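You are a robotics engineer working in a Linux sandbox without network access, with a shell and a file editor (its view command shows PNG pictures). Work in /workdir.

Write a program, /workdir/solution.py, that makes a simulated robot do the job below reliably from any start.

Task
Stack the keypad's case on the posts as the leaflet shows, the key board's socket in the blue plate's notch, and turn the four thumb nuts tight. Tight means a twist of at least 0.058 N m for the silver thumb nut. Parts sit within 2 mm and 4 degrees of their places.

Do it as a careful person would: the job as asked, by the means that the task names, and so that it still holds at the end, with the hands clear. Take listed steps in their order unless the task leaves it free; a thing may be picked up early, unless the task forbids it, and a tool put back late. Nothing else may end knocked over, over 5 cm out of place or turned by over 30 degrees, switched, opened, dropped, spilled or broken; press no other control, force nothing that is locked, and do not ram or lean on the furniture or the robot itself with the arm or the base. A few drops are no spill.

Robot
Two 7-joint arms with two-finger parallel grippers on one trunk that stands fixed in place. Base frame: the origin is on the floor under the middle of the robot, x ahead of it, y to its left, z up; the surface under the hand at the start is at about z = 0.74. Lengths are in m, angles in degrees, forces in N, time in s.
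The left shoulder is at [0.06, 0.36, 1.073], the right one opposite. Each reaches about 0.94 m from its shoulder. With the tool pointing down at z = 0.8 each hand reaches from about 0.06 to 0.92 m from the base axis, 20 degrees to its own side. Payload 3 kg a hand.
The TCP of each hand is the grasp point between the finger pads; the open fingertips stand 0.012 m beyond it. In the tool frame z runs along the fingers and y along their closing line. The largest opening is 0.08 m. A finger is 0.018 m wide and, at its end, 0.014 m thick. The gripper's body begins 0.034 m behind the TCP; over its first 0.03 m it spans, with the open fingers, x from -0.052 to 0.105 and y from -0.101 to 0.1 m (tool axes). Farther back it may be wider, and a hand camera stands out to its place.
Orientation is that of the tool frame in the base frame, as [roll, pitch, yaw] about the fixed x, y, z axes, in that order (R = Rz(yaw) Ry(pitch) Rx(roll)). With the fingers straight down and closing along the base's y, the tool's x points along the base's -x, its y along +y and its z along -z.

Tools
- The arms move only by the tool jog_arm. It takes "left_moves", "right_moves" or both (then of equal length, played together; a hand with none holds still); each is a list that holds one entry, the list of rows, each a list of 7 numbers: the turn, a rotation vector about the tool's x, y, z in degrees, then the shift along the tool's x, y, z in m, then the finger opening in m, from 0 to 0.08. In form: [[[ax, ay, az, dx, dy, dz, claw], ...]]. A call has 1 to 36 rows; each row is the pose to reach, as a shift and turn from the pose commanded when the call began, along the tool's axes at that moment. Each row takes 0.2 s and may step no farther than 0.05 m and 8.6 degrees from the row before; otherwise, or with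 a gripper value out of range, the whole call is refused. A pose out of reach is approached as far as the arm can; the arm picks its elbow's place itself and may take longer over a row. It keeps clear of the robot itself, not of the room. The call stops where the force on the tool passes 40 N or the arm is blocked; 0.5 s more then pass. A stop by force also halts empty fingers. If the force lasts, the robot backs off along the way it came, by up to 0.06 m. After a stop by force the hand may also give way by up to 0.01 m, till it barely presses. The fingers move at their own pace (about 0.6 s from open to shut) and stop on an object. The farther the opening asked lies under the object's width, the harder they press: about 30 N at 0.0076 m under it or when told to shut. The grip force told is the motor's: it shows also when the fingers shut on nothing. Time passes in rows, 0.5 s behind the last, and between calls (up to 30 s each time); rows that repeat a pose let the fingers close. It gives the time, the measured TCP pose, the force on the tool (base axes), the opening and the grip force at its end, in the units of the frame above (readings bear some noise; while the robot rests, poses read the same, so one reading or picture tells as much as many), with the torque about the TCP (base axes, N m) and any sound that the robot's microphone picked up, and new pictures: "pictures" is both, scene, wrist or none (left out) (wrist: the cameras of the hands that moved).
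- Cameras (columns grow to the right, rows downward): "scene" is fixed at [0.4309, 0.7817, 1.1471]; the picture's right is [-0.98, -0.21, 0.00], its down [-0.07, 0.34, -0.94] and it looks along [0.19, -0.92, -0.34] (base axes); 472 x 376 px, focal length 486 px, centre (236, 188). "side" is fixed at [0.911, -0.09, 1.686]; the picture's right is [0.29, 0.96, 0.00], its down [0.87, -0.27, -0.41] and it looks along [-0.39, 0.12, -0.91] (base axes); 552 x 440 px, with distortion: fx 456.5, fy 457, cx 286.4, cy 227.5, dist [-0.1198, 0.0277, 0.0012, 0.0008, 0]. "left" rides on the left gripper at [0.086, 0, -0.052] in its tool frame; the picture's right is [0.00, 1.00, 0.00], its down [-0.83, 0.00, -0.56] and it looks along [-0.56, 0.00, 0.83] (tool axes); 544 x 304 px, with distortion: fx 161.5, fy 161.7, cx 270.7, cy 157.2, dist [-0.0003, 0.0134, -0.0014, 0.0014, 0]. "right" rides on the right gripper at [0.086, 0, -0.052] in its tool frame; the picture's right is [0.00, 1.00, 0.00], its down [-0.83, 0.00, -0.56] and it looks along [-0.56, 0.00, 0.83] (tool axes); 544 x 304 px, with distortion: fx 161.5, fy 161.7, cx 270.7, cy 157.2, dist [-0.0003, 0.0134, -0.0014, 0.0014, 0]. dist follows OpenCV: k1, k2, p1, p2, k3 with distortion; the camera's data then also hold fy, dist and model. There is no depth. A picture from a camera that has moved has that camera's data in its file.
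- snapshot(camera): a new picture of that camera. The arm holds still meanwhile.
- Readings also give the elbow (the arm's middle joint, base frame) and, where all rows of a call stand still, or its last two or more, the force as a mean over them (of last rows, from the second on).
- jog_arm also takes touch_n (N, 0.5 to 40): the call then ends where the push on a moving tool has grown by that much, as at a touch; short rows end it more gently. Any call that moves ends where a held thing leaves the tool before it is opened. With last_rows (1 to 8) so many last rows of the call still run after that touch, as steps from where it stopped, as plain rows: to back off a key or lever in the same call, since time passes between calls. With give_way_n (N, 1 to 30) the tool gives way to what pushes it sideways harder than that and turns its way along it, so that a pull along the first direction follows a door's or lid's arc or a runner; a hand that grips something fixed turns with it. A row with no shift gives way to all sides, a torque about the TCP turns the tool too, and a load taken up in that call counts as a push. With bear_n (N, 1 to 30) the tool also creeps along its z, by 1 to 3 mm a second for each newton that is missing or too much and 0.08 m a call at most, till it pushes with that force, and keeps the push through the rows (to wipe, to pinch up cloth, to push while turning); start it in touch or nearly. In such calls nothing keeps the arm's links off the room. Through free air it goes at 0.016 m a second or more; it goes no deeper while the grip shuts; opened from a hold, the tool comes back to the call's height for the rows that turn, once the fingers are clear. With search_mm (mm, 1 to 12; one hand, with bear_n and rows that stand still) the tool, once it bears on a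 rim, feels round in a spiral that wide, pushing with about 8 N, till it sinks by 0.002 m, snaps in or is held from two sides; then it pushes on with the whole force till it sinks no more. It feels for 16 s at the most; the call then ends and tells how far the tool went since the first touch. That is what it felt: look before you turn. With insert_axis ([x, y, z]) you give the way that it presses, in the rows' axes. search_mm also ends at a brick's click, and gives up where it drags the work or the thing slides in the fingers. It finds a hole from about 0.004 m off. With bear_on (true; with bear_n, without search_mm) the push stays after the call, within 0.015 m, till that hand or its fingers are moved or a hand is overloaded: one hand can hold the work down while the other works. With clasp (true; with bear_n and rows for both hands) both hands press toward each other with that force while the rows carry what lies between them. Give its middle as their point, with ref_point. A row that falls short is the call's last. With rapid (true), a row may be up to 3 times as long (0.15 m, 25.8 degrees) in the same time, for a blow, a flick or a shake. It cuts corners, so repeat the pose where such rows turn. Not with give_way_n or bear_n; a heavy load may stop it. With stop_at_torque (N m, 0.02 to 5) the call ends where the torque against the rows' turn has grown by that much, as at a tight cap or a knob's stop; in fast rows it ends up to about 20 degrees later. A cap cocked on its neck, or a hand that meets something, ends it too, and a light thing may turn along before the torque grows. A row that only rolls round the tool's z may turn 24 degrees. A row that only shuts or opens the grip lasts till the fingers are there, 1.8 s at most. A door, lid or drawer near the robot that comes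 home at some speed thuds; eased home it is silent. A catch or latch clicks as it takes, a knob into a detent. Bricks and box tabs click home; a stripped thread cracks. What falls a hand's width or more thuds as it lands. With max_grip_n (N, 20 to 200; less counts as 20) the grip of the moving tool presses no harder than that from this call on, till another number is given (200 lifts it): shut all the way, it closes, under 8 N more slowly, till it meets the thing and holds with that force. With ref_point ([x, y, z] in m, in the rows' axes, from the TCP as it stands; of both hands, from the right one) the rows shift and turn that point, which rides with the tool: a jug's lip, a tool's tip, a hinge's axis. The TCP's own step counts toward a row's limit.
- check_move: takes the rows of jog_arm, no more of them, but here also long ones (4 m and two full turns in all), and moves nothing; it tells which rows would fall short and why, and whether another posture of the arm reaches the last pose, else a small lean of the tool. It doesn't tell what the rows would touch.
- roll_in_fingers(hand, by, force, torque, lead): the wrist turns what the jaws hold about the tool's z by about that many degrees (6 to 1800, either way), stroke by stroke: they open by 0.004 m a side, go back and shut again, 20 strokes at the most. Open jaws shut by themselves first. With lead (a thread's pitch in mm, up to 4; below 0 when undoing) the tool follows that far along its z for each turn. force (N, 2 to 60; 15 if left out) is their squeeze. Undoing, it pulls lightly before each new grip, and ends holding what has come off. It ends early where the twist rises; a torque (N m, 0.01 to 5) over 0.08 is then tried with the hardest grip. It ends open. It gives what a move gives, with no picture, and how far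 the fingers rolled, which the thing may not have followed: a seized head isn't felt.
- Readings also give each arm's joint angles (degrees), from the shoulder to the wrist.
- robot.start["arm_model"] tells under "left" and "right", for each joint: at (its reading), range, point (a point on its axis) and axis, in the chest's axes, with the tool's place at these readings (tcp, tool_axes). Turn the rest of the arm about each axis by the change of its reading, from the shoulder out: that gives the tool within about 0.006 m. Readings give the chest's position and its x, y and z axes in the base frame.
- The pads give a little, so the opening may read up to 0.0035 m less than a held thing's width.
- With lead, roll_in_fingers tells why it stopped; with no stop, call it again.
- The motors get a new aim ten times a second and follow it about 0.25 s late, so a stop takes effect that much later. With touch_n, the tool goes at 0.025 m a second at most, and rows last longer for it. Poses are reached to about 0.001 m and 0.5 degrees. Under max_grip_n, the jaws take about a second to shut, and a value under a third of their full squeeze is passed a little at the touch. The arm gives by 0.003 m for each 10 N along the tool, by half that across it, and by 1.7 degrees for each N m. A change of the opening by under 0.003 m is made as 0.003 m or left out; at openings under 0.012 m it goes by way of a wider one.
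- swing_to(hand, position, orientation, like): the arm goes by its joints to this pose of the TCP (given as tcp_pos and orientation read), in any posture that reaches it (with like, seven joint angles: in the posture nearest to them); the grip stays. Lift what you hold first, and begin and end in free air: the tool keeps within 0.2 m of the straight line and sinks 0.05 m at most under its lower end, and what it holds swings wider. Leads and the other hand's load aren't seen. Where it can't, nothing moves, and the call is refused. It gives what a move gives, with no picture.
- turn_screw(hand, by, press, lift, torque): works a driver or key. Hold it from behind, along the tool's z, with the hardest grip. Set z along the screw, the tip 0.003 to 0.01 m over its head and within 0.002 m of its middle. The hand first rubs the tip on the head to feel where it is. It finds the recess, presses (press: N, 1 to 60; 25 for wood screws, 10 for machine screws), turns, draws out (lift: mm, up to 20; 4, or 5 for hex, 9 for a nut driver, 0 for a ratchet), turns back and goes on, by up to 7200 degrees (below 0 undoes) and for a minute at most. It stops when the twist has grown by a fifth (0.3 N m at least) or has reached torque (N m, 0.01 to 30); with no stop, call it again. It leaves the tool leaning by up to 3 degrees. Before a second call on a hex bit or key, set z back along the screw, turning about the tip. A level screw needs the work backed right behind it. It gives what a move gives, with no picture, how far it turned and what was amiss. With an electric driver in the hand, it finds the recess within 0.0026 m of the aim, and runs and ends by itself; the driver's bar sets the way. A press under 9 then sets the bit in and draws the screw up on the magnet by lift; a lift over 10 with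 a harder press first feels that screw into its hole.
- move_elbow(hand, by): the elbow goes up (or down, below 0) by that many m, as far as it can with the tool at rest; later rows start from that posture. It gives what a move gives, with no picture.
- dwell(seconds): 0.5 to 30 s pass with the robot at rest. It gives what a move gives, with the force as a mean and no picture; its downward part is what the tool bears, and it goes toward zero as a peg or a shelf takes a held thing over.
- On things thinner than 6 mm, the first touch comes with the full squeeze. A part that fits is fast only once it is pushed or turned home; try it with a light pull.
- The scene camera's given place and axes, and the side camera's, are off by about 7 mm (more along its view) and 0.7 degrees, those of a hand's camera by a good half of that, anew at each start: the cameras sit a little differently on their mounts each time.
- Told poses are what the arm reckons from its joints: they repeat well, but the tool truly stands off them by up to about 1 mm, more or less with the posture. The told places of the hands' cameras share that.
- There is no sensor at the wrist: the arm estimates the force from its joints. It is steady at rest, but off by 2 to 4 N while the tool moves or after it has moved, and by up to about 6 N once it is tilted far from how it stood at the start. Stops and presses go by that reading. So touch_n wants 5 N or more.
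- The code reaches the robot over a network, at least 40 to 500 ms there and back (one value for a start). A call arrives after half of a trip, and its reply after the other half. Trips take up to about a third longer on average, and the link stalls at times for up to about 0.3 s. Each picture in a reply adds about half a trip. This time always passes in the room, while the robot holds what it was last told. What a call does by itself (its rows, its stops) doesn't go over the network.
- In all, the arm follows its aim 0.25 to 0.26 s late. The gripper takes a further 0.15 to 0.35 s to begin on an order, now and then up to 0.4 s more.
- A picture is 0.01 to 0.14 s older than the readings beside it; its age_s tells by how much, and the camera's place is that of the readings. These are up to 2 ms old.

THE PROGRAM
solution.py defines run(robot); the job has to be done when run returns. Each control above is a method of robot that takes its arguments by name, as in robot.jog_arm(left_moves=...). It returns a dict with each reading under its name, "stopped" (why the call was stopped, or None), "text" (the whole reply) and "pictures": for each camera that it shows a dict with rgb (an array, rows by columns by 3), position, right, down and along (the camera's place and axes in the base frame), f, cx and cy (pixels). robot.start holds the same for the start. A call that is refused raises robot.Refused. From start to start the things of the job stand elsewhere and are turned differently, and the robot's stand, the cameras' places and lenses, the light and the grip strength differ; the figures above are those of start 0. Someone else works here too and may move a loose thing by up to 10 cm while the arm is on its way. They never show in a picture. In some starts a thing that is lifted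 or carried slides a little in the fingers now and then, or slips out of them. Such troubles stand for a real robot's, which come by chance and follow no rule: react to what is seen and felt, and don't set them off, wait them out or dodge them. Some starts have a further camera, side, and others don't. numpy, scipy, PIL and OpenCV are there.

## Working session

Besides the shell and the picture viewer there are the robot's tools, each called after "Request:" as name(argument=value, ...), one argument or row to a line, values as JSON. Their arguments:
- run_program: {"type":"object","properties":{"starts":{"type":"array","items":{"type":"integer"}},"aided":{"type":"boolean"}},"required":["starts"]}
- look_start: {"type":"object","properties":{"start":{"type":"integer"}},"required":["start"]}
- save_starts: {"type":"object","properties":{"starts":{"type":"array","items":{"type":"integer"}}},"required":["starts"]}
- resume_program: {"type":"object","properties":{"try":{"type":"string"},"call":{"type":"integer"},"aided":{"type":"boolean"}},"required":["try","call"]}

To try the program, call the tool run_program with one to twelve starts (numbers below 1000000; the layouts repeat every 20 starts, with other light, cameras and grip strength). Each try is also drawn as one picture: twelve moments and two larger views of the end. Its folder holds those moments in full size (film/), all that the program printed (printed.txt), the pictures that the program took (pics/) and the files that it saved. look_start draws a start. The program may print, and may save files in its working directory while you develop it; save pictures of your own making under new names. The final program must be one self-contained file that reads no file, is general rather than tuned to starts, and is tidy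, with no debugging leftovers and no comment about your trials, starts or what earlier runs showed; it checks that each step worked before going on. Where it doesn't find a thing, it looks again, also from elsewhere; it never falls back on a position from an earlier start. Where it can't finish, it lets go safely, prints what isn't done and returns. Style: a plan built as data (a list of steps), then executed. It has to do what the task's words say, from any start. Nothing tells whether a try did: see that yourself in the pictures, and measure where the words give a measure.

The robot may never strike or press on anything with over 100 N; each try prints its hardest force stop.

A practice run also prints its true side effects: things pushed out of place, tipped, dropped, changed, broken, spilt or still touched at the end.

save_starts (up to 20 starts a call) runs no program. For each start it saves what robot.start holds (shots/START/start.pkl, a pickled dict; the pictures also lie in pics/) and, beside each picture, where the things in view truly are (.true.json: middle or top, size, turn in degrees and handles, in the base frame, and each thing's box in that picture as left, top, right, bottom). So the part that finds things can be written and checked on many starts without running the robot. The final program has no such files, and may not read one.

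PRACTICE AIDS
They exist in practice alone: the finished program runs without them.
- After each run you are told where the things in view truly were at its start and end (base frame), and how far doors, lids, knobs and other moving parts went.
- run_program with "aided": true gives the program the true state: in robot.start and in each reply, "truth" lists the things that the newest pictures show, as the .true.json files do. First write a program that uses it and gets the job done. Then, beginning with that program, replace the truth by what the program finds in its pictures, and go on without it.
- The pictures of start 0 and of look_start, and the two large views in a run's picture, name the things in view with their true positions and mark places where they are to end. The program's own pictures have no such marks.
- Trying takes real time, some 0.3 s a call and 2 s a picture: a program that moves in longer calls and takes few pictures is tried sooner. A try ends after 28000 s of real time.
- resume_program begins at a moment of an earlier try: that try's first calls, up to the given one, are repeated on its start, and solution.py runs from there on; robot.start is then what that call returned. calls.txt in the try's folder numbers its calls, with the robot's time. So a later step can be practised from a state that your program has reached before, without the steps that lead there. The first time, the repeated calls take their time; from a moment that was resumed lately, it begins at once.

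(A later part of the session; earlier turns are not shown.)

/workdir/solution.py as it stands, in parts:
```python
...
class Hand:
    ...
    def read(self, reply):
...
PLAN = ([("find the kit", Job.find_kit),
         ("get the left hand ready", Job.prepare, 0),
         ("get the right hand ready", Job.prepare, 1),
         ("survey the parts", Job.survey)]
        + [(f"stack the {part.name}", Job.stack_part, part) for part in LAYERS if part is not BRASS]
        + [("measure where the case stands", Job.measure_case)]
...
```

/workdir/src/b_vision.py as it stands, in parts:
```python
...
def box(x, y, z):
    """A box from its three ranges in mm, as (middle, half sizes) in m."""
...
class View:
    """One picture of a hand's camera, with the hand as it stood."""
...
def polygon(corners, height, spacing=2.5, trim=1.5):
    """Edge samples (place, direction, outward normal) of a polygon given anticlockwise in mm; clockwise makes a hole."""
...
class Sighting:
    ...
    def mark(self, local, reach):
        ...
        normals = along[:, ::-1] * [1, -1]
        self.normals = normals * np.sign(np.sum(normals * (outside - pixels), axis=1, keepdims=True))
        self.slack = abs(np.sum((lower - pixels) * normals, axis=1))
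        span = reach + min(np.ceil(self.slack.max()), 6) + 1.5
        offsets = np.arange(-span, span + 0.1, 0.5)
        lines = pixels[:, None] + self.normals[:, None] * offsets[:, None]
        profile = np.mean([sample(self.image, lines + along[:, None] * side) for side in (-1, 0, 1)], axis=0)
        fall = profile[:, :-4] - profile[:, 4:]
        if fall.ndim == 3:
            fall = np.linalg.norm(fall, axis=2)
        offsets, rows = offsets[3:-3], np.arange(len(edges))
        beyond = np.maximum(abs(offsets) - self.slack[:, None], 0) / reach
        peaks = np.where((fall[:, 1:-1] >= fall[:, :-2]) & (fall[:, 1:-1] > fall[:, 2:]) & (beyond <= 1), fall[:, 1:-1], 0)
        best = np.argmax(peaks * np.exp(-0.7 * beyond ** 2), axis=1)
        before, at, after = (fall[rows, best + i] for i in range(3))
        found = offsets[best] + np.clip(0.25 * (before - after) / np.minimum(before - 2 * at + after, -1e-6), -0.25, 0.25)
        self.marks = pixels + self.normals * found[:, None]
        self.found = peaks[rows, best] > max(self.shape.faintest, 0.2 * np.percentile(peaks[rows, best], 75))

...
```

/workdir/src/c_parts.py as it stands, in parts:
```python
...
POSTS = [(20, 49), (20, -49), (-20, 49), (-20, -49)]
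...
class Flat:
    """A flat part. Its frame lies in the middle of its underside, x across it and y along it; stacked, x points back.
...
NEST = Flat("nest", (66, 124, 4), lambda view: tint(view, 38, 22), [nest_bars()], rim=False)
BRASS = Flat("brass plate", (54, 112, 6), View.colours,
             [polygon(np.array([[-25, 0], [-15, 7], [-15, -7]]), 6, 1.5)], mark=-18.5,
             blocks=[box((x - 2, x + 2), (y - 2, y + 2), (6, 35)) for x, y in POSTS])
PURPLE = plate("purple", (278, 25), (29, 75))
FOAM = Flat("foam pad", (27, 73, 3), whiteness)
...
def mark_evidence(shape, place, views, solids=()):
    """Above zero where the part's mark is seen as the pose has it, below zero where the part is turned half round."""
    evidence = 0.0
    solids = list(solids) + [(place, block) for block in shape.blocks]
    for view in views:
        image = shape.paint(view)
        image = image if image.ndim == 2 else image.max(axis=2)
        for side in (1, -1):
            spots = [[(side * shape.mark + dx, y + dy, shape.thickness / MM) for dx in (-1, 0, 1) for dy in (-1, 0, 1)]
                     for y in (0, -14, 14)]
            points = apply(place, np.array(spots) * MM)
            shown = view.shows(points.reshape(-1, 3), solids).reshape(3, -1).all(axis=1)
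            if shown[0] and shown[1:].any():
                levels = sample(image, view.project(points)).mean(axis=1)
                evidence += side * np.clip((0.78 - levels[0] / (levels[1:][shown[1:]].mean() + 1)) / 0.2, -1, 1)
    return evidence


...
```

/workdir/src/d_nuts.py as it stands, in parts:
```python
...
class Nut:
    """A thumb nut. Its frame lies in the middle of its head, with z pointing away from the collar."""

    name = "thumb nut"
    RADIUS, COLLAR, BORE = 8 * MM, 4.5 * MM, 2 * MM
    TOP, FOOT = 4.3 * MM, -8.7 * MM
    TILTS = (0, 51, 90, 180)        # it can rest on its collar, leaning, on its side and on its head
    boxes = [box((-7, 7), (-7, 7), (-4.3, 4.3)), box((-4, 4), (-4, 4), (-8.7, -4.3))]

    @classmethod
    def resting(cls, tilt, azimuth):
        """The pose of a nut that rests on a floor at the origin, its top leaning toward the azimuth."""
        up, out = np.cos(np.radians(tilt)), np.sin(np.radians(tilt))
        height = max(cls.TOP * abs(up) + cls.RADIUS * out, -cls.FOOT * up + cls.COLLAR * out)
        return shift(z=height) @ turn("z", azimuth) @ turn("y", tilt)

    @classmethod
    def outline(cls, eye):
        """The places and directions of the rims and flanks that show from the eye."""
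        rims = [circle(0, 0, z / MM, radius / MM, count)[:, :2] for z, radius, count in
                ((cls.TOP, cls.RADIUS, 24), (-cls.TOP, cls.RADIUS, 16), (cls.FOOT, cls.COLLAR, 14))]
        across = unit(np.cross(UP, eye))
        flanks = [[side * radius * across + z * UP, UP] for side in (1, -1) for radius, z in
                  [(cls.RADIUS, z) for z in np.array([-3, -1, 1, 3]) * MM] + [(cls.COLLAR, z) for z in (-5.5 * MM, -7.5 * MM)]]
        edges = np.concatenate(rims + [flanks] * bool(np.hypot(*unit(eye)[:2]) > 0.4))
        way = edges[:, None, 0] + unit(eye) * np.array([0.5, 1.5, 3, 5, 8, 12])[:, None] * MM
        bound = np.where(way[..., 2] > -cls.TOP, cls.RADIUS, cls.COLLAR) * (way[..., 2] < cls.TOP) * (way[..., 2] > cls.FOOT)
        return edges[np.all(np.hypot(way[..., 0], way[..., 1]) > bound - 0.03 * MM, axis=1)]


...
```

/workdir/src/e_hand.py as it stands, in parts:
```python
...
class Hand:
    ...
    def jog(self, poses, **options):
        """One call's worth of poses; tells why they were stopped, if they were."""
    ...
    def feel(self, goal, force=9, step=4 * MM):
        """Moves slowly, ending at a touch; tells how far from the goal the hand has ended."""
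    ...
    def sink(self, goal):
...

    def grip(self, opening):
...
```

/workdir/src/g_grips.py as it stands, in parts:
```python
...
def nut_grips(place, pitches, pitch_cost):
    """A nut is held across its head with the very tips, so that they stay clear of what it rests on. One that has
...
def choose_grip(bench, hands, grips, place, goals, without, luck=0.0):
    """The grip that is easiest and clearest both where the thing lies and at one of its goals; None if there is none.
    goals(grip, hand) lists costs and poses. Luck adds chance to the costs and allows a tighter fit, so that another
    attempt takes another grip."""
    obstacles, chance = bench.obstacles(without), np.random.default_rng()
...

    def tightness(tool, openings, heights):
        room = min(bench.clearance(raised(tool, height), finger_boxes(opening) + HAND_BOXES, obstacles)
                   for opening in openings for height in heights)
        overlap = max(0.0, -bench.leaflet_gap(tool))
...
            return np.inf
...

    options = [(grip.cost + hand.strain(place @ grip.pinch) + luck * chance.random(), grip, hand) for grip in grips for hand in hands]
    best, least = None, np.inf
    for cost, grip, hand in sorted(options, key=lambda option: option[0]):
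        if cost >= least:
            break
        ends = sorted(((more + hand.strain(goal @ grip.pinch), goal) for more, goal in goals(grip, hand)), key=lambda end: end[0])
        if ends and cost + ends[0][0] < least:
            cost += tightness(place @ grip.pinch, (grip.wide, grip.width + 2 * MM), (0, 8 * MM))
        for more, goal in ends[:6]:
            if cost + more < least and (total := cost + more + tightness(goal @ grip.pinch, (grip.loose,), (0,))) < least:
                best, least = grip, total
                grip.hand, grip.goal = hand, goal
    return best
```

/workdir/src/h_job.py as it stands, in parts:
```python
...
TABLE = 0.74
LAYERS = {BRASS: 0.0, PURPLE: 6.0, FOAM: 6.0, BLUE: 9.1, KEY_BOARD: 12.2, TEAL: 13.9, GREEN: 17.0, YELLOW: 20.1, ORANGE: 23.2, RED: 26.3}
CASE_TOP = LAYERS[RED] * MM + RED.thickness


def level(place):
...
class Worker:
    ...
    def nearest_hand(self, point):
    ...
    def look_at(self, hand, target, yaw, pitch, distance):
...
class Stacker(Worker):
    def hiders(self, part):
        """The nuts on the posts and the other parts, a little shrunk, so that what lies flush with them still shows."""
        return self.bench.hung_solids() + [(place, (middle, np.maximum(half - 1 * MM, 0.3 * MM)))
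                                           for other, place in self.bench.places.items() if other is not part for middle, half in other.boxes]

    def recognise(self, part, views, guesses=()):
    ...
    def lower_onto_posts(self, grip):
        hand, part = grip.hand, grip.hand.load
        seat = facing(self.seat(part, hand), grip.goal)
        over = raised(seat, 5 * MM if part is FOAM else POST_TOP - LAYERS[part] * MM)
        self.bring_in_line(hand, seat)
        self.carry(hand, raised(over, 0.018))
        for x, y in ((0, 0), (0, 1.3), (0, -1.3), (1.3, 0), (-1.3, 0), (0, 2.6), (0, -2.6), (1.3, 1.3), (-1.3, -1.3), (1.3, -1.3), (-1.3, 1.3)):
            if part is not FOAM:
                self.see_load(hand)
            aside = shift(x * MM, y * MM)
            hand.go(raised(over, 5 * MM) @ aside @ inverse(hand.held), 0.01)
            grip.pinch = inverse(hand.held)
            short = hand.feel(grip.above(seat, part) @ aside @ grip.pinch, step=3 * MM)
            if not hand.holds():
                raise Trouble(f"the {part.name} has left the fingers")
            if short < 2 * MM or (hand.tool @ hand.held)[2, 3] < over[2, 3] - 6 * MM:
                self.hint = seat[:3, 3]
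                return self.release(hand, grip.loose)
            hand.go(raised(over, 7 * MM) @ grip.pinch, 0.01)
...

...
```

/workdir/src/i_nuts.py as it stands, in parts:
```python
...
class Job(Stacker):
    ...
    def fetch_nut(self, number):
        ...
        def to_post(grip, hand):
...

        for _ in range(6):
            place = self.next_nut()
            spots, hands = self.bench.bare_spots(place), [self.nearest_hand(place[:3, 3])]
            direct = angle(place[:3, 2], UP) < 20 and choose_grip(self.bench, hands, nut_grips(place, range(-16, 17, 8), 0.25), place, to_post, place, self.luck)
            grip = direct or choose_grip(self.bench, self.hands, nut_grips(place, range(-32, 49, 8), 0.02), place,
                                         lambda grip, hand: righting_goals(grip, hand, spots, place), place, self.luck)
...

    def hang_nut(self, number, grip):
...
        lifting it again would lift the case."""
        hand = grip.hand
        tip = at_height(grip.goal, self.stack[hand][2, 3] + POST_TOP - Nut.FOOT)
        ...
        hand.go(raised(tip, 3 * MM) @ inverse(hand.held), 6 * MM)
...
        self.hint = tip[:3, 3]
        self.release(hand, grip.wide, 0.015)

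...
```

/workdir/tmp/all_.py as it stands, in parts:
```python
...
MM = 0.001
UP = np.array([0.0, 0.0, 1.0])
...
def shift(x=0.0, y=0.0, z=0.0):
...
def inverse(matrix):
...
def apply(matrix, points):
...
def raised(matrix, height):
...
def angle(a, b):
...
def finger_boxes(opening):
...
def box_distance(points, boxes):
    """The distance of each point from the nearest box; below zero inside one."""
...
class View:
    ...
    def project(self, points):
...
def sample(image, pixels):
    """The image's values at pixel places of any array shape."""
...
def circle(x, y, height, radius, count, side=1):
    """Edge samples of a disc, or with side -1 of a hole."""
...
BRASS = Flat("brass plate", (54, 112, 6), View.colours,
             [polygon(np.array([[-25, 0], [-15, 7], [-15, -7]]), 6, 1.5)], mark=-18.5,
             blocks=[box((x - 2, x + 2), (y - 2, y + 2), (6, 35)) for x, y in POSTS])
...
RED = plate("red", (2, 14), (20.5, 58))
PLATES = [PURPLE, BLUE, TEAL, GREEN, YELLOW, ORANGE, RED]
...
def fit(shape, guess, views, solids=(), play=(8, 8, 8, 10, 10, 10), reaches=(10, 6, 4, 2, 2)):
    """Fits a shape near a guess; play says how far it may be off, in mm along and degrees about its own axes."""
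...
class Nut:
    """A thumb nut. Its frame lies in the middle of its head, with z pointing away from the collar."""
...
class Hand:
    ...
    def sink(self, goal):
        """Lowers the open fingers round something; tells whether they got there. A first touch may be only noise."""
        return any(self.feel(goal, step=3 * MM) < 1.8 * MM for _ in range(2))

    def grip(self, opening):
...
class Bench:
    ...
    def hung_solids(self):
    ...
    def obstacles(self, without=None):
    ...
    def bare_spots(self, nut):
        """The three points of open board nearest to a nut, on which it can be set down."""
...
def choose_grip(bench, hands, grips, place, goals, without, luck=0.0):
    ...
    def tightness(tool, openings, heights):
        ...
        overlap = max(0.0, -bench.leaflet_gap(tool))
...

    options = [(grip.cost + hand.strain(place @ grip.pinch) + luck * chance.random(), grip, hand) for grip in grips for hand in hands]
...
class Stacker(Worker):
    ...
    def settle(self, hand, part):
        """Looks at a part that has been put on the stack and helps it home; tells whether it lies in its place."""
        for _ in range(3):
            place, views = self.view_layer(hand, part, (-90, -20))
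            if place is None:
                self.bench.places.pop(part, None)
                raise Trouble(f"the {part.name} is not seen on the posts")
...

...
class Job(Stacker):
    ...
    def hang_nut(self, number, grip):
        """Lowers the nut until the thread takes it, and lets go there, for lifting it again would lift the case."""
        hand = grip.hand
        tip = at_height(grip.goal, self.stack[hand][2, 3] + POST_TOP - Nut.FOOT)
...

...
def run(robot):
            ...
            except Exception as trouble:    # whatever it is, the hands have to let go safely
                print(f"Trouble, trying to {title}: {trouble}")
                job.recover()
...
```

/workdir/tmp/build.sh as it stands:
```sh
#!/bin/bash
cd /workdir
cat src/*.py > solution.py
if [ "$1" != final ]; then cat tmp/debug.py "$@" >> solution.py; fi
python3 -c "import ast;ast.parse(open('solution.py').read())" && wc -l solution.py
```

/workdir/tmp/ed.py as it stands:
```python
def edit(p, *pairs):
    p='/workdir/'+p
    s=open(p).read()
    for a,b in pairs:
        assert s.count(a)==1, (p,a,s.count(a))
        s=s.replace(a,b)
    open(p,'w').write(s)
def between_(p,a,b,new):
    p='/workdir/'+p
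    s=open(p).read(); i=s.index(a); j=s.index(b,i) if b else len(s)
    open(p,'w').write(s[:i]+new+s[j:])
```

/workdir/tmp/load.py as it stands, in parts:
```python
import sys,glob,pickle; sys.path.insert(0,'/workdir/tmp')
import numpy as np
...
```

```bash
cd /workdir/tmp && cat > /tmp/e2.py <<'EOF'
import sys; sys.path.insert(0,'/workdir/tmp')
from ed import *
edit('src/e_hand.py',
('''        """Lowers the open fingers round something; tells whether they got there. A first touch may be only noise."""
        return any(self.feel(goal, step=3 * MM) < 1.8 * MM for _ in range(2))
''','''        """Lowers the open fingers round something; tells whether they got there. A touch that they get past was noise."""
        before = np.inf
        while 1.8 * MM < (short := self.feel(goal, step=3 * MM)) < before - 1 * MM:
            before = short
        return short <= 1.8 * MM
'''))
edit('src/i_nuts.py',
('''        for _ in range(3):
            if hand.feel(raised(tip, -7 * MM) @ inverse(hand.held), 6, 1.5 * MM) < 6.5 * MM:
                break
''','''        if hand.feel(raised(tip, -7 * MM) @ inverse(hand.held), 6, 1.5 * MM) > 5 * MM:
            hand.jog([hand.aim] * 4, bear_n=6, search_mm=3, insert_axis=(-hand.aim[2, :3]).tolist())
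'''),
('''        """Lowers the nut until the thread takes it, and lets go there, for lifting it again would lift the case."""
''','''        """Lowers the nut, feeling round for the post if need be, until the thread takes it. It is let go there, for
        lifting it again would lift the case."""
'''))
edit('src/g_grips.py',
('''    obstacles, chance = bench.obstacles(without), np.random.default_rng()
''','''    obstacles, chance = bench.obstacles(without), np.random.default_rng()
    nuts = np.reshape([nut[:3, 3] for nut in bench.nuts if nut is not without], (-1, 3))
'''),
('''        return np.inf if room < (0.2 - luck / 2) * MM or overlap > 25 * MM else (1.5 * max(0.0, 2.5 * MM - room) + 0.45 * overlap) / MM
''','''        if room < (0.2 - luck / 2) * MM or overlap > 25 * MM:
            return np.inf
        berth = np.min(box_distance(apply(inverse(tool), nuts), finger_boxes(openings[0])), initial=1.0) - Nut.RADIUS
        return (1.5 * max(0.0, 2.5 * MM - room) + max(0.0, 6 * MM - berth) + 0.45 * overlap) / MM
'''))
EOF
python3 /tmp/e2.py && cd /workdir && tmp/build.sh && cat tmp/rec_t.py | head -50
```

```text
1749 solution.py
from load import *
import glob,time,sys,re
TN={'purple plate':'purple case plate','blue plate':'blue case plate','teal plate':'teal case plate','green plate':'green case plate','yellow plate':'yellow case plate',
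       'orange plate':'orange case plate','red plate':'red case plate','foam pad':'grey foam pad','key board':'white key board','brass plate':'brass bottom plate'}
class R: start=ld('/workdir/shots/5/start.pkl')
def job_at(run,n,part):
    J=Job(R); T={}
    for k in range(1,n+1):
        for t in ld(f'{run}/v{k:03d}.pkl')['truth'] or []: T[t['name']]=t
    b=T['brass bottom plate']['centre']; J.bench=Bench(pose([b[0],b[1],0.7503]))
    for P in LAYERS:
        if P is part or TN[P.name] not in T: continue
        t=T[TN[P.name]]; c=np.array(t['centre'],float)
        c[2]-= 0.0095 if P is KEY_BOARD else P.thickness/2
        J.bench.places[P]=pose(c)@turn('z',t['yaw']+90)
    J.bench.places[BRASS]=J.bench.frame
    for h in J.hands: J.stack[h]=J.bench.frame
    return J,T[TN[part.name]]
def cases():
    out=[]
    for run in sorted(glob.glob('/workdir/runs/021_start*')):
        dropped=None;cnt=0
        for l in open(run+'/log.txt'):
            m=re.search(r'DROP (\w+ \w+)',l)
            if m: dropped=m.group(1);cnt=0
            m=re.match(r'\[.* v(\d+)\] recognise (\w+ \w+)',l)
            if m and m.group(2)==dropped and cnt<2: out.append((run,int(m.group(1)),[P for P in LAYERS if P.name==dropped][0])); cnt+=1
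    return out
if __name__=='__main__':
    k,K=int(sys.argv[1]),int(sys.argv[2])
    extra=[('/workdir/runs/021_start72',n,FOAM) for n in (40,42,45,47,51,53)]
    for run,n,part in (cases()+extra)[k::K]:
        J,t=job_at(run,n,part); views=[runview(f'{run}/v{i:03d}.pkl') for i in (n-1,n)]
        t0=time.time(); P=J.recognise(part,views); 
        f=fit(part,P,views,J.hiders(part),reaches=(2,)) if P is not None else None
        print(run[-2:],n,views[0].d['who'][1],part.name,'true',np.array(t['centre'])*1000,t['yaw']+90,t['tilt'],'|', 'None' if P is None else f"err {(P[:2,3]-t['centre'][:2])*1000} tilt {angle(P[:3,2],UP):.0f} sup {f.support:.2f} whole {f.whole:.2f}",f"{time.time()-t0:.0f}s",flush=True)
```

```bash
cd /workdir && cat runs/0[12]*/printed.txt runs/03[57]*/printed.txt 2>/dev/null | grep "^Trouble" | sed 's/Trouble, trying to //; s/[0-9.]* mm/N mm/; s/nut [0-9]/nut N/; s/row [0-9]*/row N/; s/\(left\|right\)/H/g; s/\(purple\|blue\|teal\|green\|yellow\|orange\|red\) plate/P plate/g' | cut -c1-130 | sort | uniq -c | sort -rn | head -40; grep -l "Not done" runs/*/printed.txt
```

```text
     28 get the H hand ready: the nest is not to be seen from close by
     24 stack the P plate: there is no clear grip on the P plate
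     15 stack the foam pad: there is no clear grip on the foam pad
     13 stack the P plate: the P plate does not lie in its place
     12 stack the P plate: test drop of the P plate
      9 stack the foam pad: the fingers closed to N mm at the foam pad
      8 flip: the thumb nut does not come to stand on its collar
      7 stack the key board: there is no clear grip on the key board
      7 stack the P plate: the fingers met something on their way down round the P plate
      7 put on nut N and turn it tight: the thumb nut has not stayed on its post
      7 put on nut N and turn it tight: the thumb nut has not come down on the case
      6 put on nut N and turn it tight: there is no clear grip on the thumb nut
      6 put on nut N and turn it tight: the H hand did not arrive: it is N mm and 140 degrees off
      5 stack the key board: the key board is not seen in the fingers
      5 stack the P plate: the P plate is no longer where it was
      5 put on nut N and turn it tight: the H hand cannot get a view of [ 0.71 -0.08  0.74]
      4 stack the foam pad: test drop of the foam pad
      4 stack the P plate: the H hand did not arrive: stopped in row N (H hand): the held thing H the tool; the commanded pos
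      4 put on nut N and turn it tight: test drop of the thumb nut
      3 put on nut N and turn it tight: the thumb nut has H the fingers
      3 put on nut N and turn it tight: the thumb nut does not come to stand on its collar
      3 put on nut N and turn it tight: the H hand did not arrive: stopped in row N (H hand): the held thing H the tool; the comma
      3 put on nut N and turn it tight: the H hand did not arrive: stopped in row N (H hand): the held thing H the tool; the comm
      2 stack the key board: test drop of the key board
      2 stack the foam pad: the foam pad does not lie in its place
      2 stack the foam pad: the fingers met something on their way down round the foam pad
      2 stack the P plate: the H hand did not arrive: stopped in row N (H hand): the held thing H the tool; the commanded pose 
      2 stack the P plate: the H hand did not arrive: stopped in row N (H hand): the held thing H the tool; the commanded pose
      2 put on nut N and turn it tight: the H hand did not arrive: stopped in row N (H hand): the held thing H the tool; the com
      2 put on nut N and turn it tight: no loose thumb nut is to be seen
      1 stack the key board: the key board is no longer where it was
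      1 stack the key board: the key board does not go onto the posts
      1 stack the key board: the H hand did not arrive: stopped in row N (H hand): the held thing H the tool; the commanded pose i
      1 stack the foam pad: the foam pad is not seen in the fingers
      1 stack the foam pad: the foam pad is no longer where it was
      1 stack the foam pad: the foam pad has moved
      1 stack the foam pad: the foam pad does not lie flat
      1 stack the P plate: the P plate does not go onto the posts
      1 stack the P plate: the H hand did not arrive: it is N mm and 0 degrees off
      1 put on nut N and turn it tight: the fingers met something on their way down round the thumb nut
runs/013_start39/printed.txt
runs/014_start39/printed.txt
runs/015_start30/printed.txt
runs/016_start45/printed.txt
runs/016_start50/printed.txt
runs/017_start52/printed.txt
runs/021_start60/printed.txt
runs/021_start62/printed.txt
runs/021_start63/printed.txt
runs/021_start64/printed.txt
runs/021_start66/printed.txt
runs/021_start68/printed.txt
runs/021_start71/printed.txt
runs/021_start72/printed.txt
runs/021_start73/printed.txt
runs/021_start74/printed.txt
runs/021_start77/printed.txt
runs/021_start78/printed.txt
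runs/025_start86/printed.txt
runs/025_start91/printed.txt
```

```bash
cd /workdir/tmp && cat > /tmp/e3.py <<'EOF'
import sys; sys.path.insert(0,'/workdir/tmp')
from ed import *
edit('src/c_parts.py',
('''BRASS = Flat("brass plate", (54, 112, 6), View.colours,
             [polygon(np.array([[-25, 0], [-15, 7], [-15, -7]]), 6, 1.5)], mark=-18.5,
             blocks=[box((x - 2, x + 2), (y - 2, y + 2), (6, 35)) for x, y in POSTS])
''','''BRASS = Flat("brass plate", (54, 112, 6), None, blocks=[box((x - 2, x + 2), (y - 2, y + 2), (6, 35)) for x, y in POSTS])
'''),
('''        image = image if image.ndim == 2 else image.max(axis=2)
''',''))
edit('src/b_vision.py',
('''        if fall.ndim == 3:
            fall = np.linalg.norm(fall, axis=2)
''',''))
s=open('/workdir/src/a_base.py').read()
if not s.startswith('"""'):
    s='''"""Stacks the keypad's case on its posts and turns the four thumb nuts tight.

All things are found with the hands' cameras, by fitting their outlines to the pictures; heights are felt with the
fingertips. PLAN, at the end, lists the steps. Each step checks its own result, and one that fails is begun anew from
what is then seen.
"""

'''+s
    open('/workdir/src/a_base.py','w').write(s)
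EOF
python3 /tmp/e3.py && cd /workdir && tmp/build.sh final && python3 - <<'EOF'
import ast,re
src=open('/workdir/solution.py').read(); tree=ast.parse(src)
names=set()
for n in ast.walk(tree):
    if isinstance(n,(ast.FunctionDef,ast.ClassDef)): names.add(n.name)
    elif isinstance(n,ast.Name) and isinstance(n.ctx,ast.Store): names.add(n.id)
    elif isinstance(n,ast.Attribute) and isinstance(n.ctx,ast.Store): names.add(n.attr)
    elif isinstance(n,ast.arg): names.add(n.arg)
used={n.id for n in ast.walk(tree) if isinstance(n,ast.Name) and isinstance(n.ctx,ast.Load)}|{n.attr for n in ast.walk(tree) if isinstance(n,ast.Attribute) and isinstance(n.ctx,ast.Load)}
print(sorted(names-used)); print(max(map(len,src.splitlines())), sum(len(l)>140 for l in src.splitlines()))
for i,l in enumerate(src.splitlines()):
    if len(l)>140: print(i+1,l)
EOF
cat tmp/t_slip.py
```

```text
1669 solution.py
['BORE', '_', 'run']
161 7
571             inner, outer = (sample(self.grey, view.project(apply(place, circle(0, 0, end / MM, radius, 12)[:, 0])) + moves) for radius in (0.7, 3.6))
1133                                            for other, place in self.bench.places.items() if other is not part for middle, half in other.boxes]
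1208         plates = sorted((part for part in PLATES if part in bench.places), key=lambda part: np.linalg.norm(bench.places[part][:3, 3] - hand.shoulder))
1318         last, joint = (fit(part, place, some, self.hiders(part), play=(2, 2, 0.5, 0.5, 0.5, 2), reaches=(5, 3, 2)) for some in (views[-1:], views))
1359         for x, y in ((0, 0), (0, 1.3), (0, -1.3), (1.3, 0), (-1.3, 0), (0, 2.6), (0, -2.6), (1.3, 1.3), (-1.3, -1.3), (1.3, -1.3), (-1.3, 1.3)):
1515         views = [self.look_at(hand, target, (yaw - 20 * (self.attempt % 3)) * hand.side, 10, distance) for hand, target, yaw, distance in looks]
1556             direct = angle(place[:3, 2], UP) < 20 and choose_grip(self.bench, hands, nut_grips(place, range(-16, 17, 8), 0.25), place, to_post, place, self.luck)

# ---- development only: drops things on purpose to exercise the recovery
_rng = np.random.default_rng(); _dropped = {}
_carry = Worker.carry
def _carry2(self, hand, place):
    name = hand.load.name
    if _sys._getframe(1).f_code.co_name != 'put_back' and _dropped.get(name, 0) < (3 if hand.load is Nut else 1) and _rng.random() < _P.get(name, _P[None]):
        _dropped[name] = _dropped.get(name, 0) + 1
        for other in self.hands:
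            if other is not hand: self.park(other)
        self.rise(hand)
        route = self.bench.route(hand, place @ inverse(hand.held))
        hand.follow(route[:_rng.integers(1, len(route) + 1)])
        claw = hand.claw
        log('DROP', name, _pp(hand.tool @ hand.held))
        hand.grip(hand.width + 0.008); hand.grip(claw)
        raise Trouble(f"test drop of the {name}")
    return _carry(self, hand, place)
Worker.carry = _carry2
_P = {None: 0.25, 'foam pad': 0.5, 'key board': 0.4, 'thumb nut': 0.35}
```

```bash
cd /workdir/tmp && cat > /tmp/e4.py <<'EOF'
import sys; sys.path.insert(0,'/workdir/tmp')
from ed import *
edit('src/d_nuts.py',
('RADIUS, COLLAR, BORE = 8 * MM, 4.5 * MM, 2 * MM','RADIUS, COLLAR = 8 * MM, 4.5 * MM'),
('''            inner, outer = (sample(self.grey, view.project(apply(place, circle(0, 0, end / MM, radius, 12)[:, 0])) + moves) for radius in (0.7, 3.6))
''','''            rings = (apply(place, circle(0, 0, end / MM, radius, 12)[:, 0]) for radius in (0.7, 3.6))
            inner, outer = (sample(self.grey, view.project(ring) + moves) for ring in rings)
'''))
edit('src/h_job.py',
('''        return self.bench.hung_solids() + [(place, (middle, np.maximum(half - 1 * MM, 0.3 * MM)))
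                                           for other, place in self.bench.places.items() if other is not part for middle, half in other.boxes]
''','''        solids = [(place, b) for other, place in self.bench.places.items() if other is not part for b in other.boxes]
        return self.bench.hung_solids() + [(place, (middle, np.maximum(half - 1 * MM, 0.3 * MM))) for place, (middle, half) in solids]
'''),
('''        plates = sorted((part for part in PLATES if part in bench.places), key=lambda part: np.linalg.norm(bench.places[part][:3, 3] - hand.shoulder))
''','''        plates = sorted((part for part in PLATES if part in bench.places),
                        key=lambda part: np.linalg.norm(bench.places[part][:3, 3] - hand.shoulder))
'''),
('''        last, joint = (fit(part, place, some, self.hiders(part), play=(2, 2, 0.5, 0.5, 0.5, 2), reaches=(5, 3, 2)) for some in (views[-1:], views))
''','''        last, joint = (fit(part, place, some, self.hiders(part), play=(2, 2, 0.5, 0.5, 0.5, 2), reaches=(5, 3, 2))
                       for some in (views[-1:], views))
'''),
('''        for x, y in ((0, 0), (0, 1.3), (0, -1.3), (1.3, 0), (-1.3, 0), (0, 2.6), (0, -2.6), (1.3, 1.3), (-1.3, -1.3), (1.3, -1.3), (-1.3, 1.3)):
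''','''        for x, y in SEARCH_PATTERN:
'''),
('''            aside = shift(x * MM, y * MM)
''','''            aside = shift(x, y)
'''),
('''CASE_TOP = LAYERS[RED] * MM + RED.thickness
''','''CASE_TOP = LAYERS[RED] * MM + RED.thickness
SEARCH_PATTERN = 1.3 * MM * np.array([(0, 0), (0, 1), (0, -1), (1, 0), (-1, 0), (0, 2), (0, -2), (1, 1), (-1, -1), (1, -1), (-1, 1)])
'''),
('''LAYERS = {BRASS''','''# The parts from the bottom up, as the leaflet shows them, each with the height of its underside over the board in mm.
LAYERS = {BRASS'''))
edit('src/i_nuts.py',
('''        views = [self.look_at(hand, target, (yaw - 20 * (self.attempt % 3)) * hand.side, 10, distance) for hand, target, yaw, distance in looks]
''','''        views = [self.look_at(hand, target, (yaw - 20 * (self.attempt % 3)) * hand.side, 10, distance)
                 for hand, target, yaw, distance in looks]
'''),
('''            spots, hands = self.bench.bare_spots(place), [self.nearest_hand(place[:3, 3])]
            direct = angle(place[:3, 2], UP) < 20 and choose_grip(self.bench, hands, nut_grips(place, range(-16, 17, 8), 0.25), place, to_post, place, self.luck)
''','''            spots, hands, direct = self.bench.bare_spots(place), [self.nearest_hand(place[:3, 3])], None
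            if angle(place[:3, 2], UP) < 20:
                direct = choose_grip(self.bench, hands, nut_grips(place, range(-16, 17, 8), 0.25), place, to_post, place, self.luck)
'''))
EOF
python3 /tmp/e4.py && cd /workdir && tmp/build.sh tmp/t_slip.py
```

```text
1778 solution.py
```

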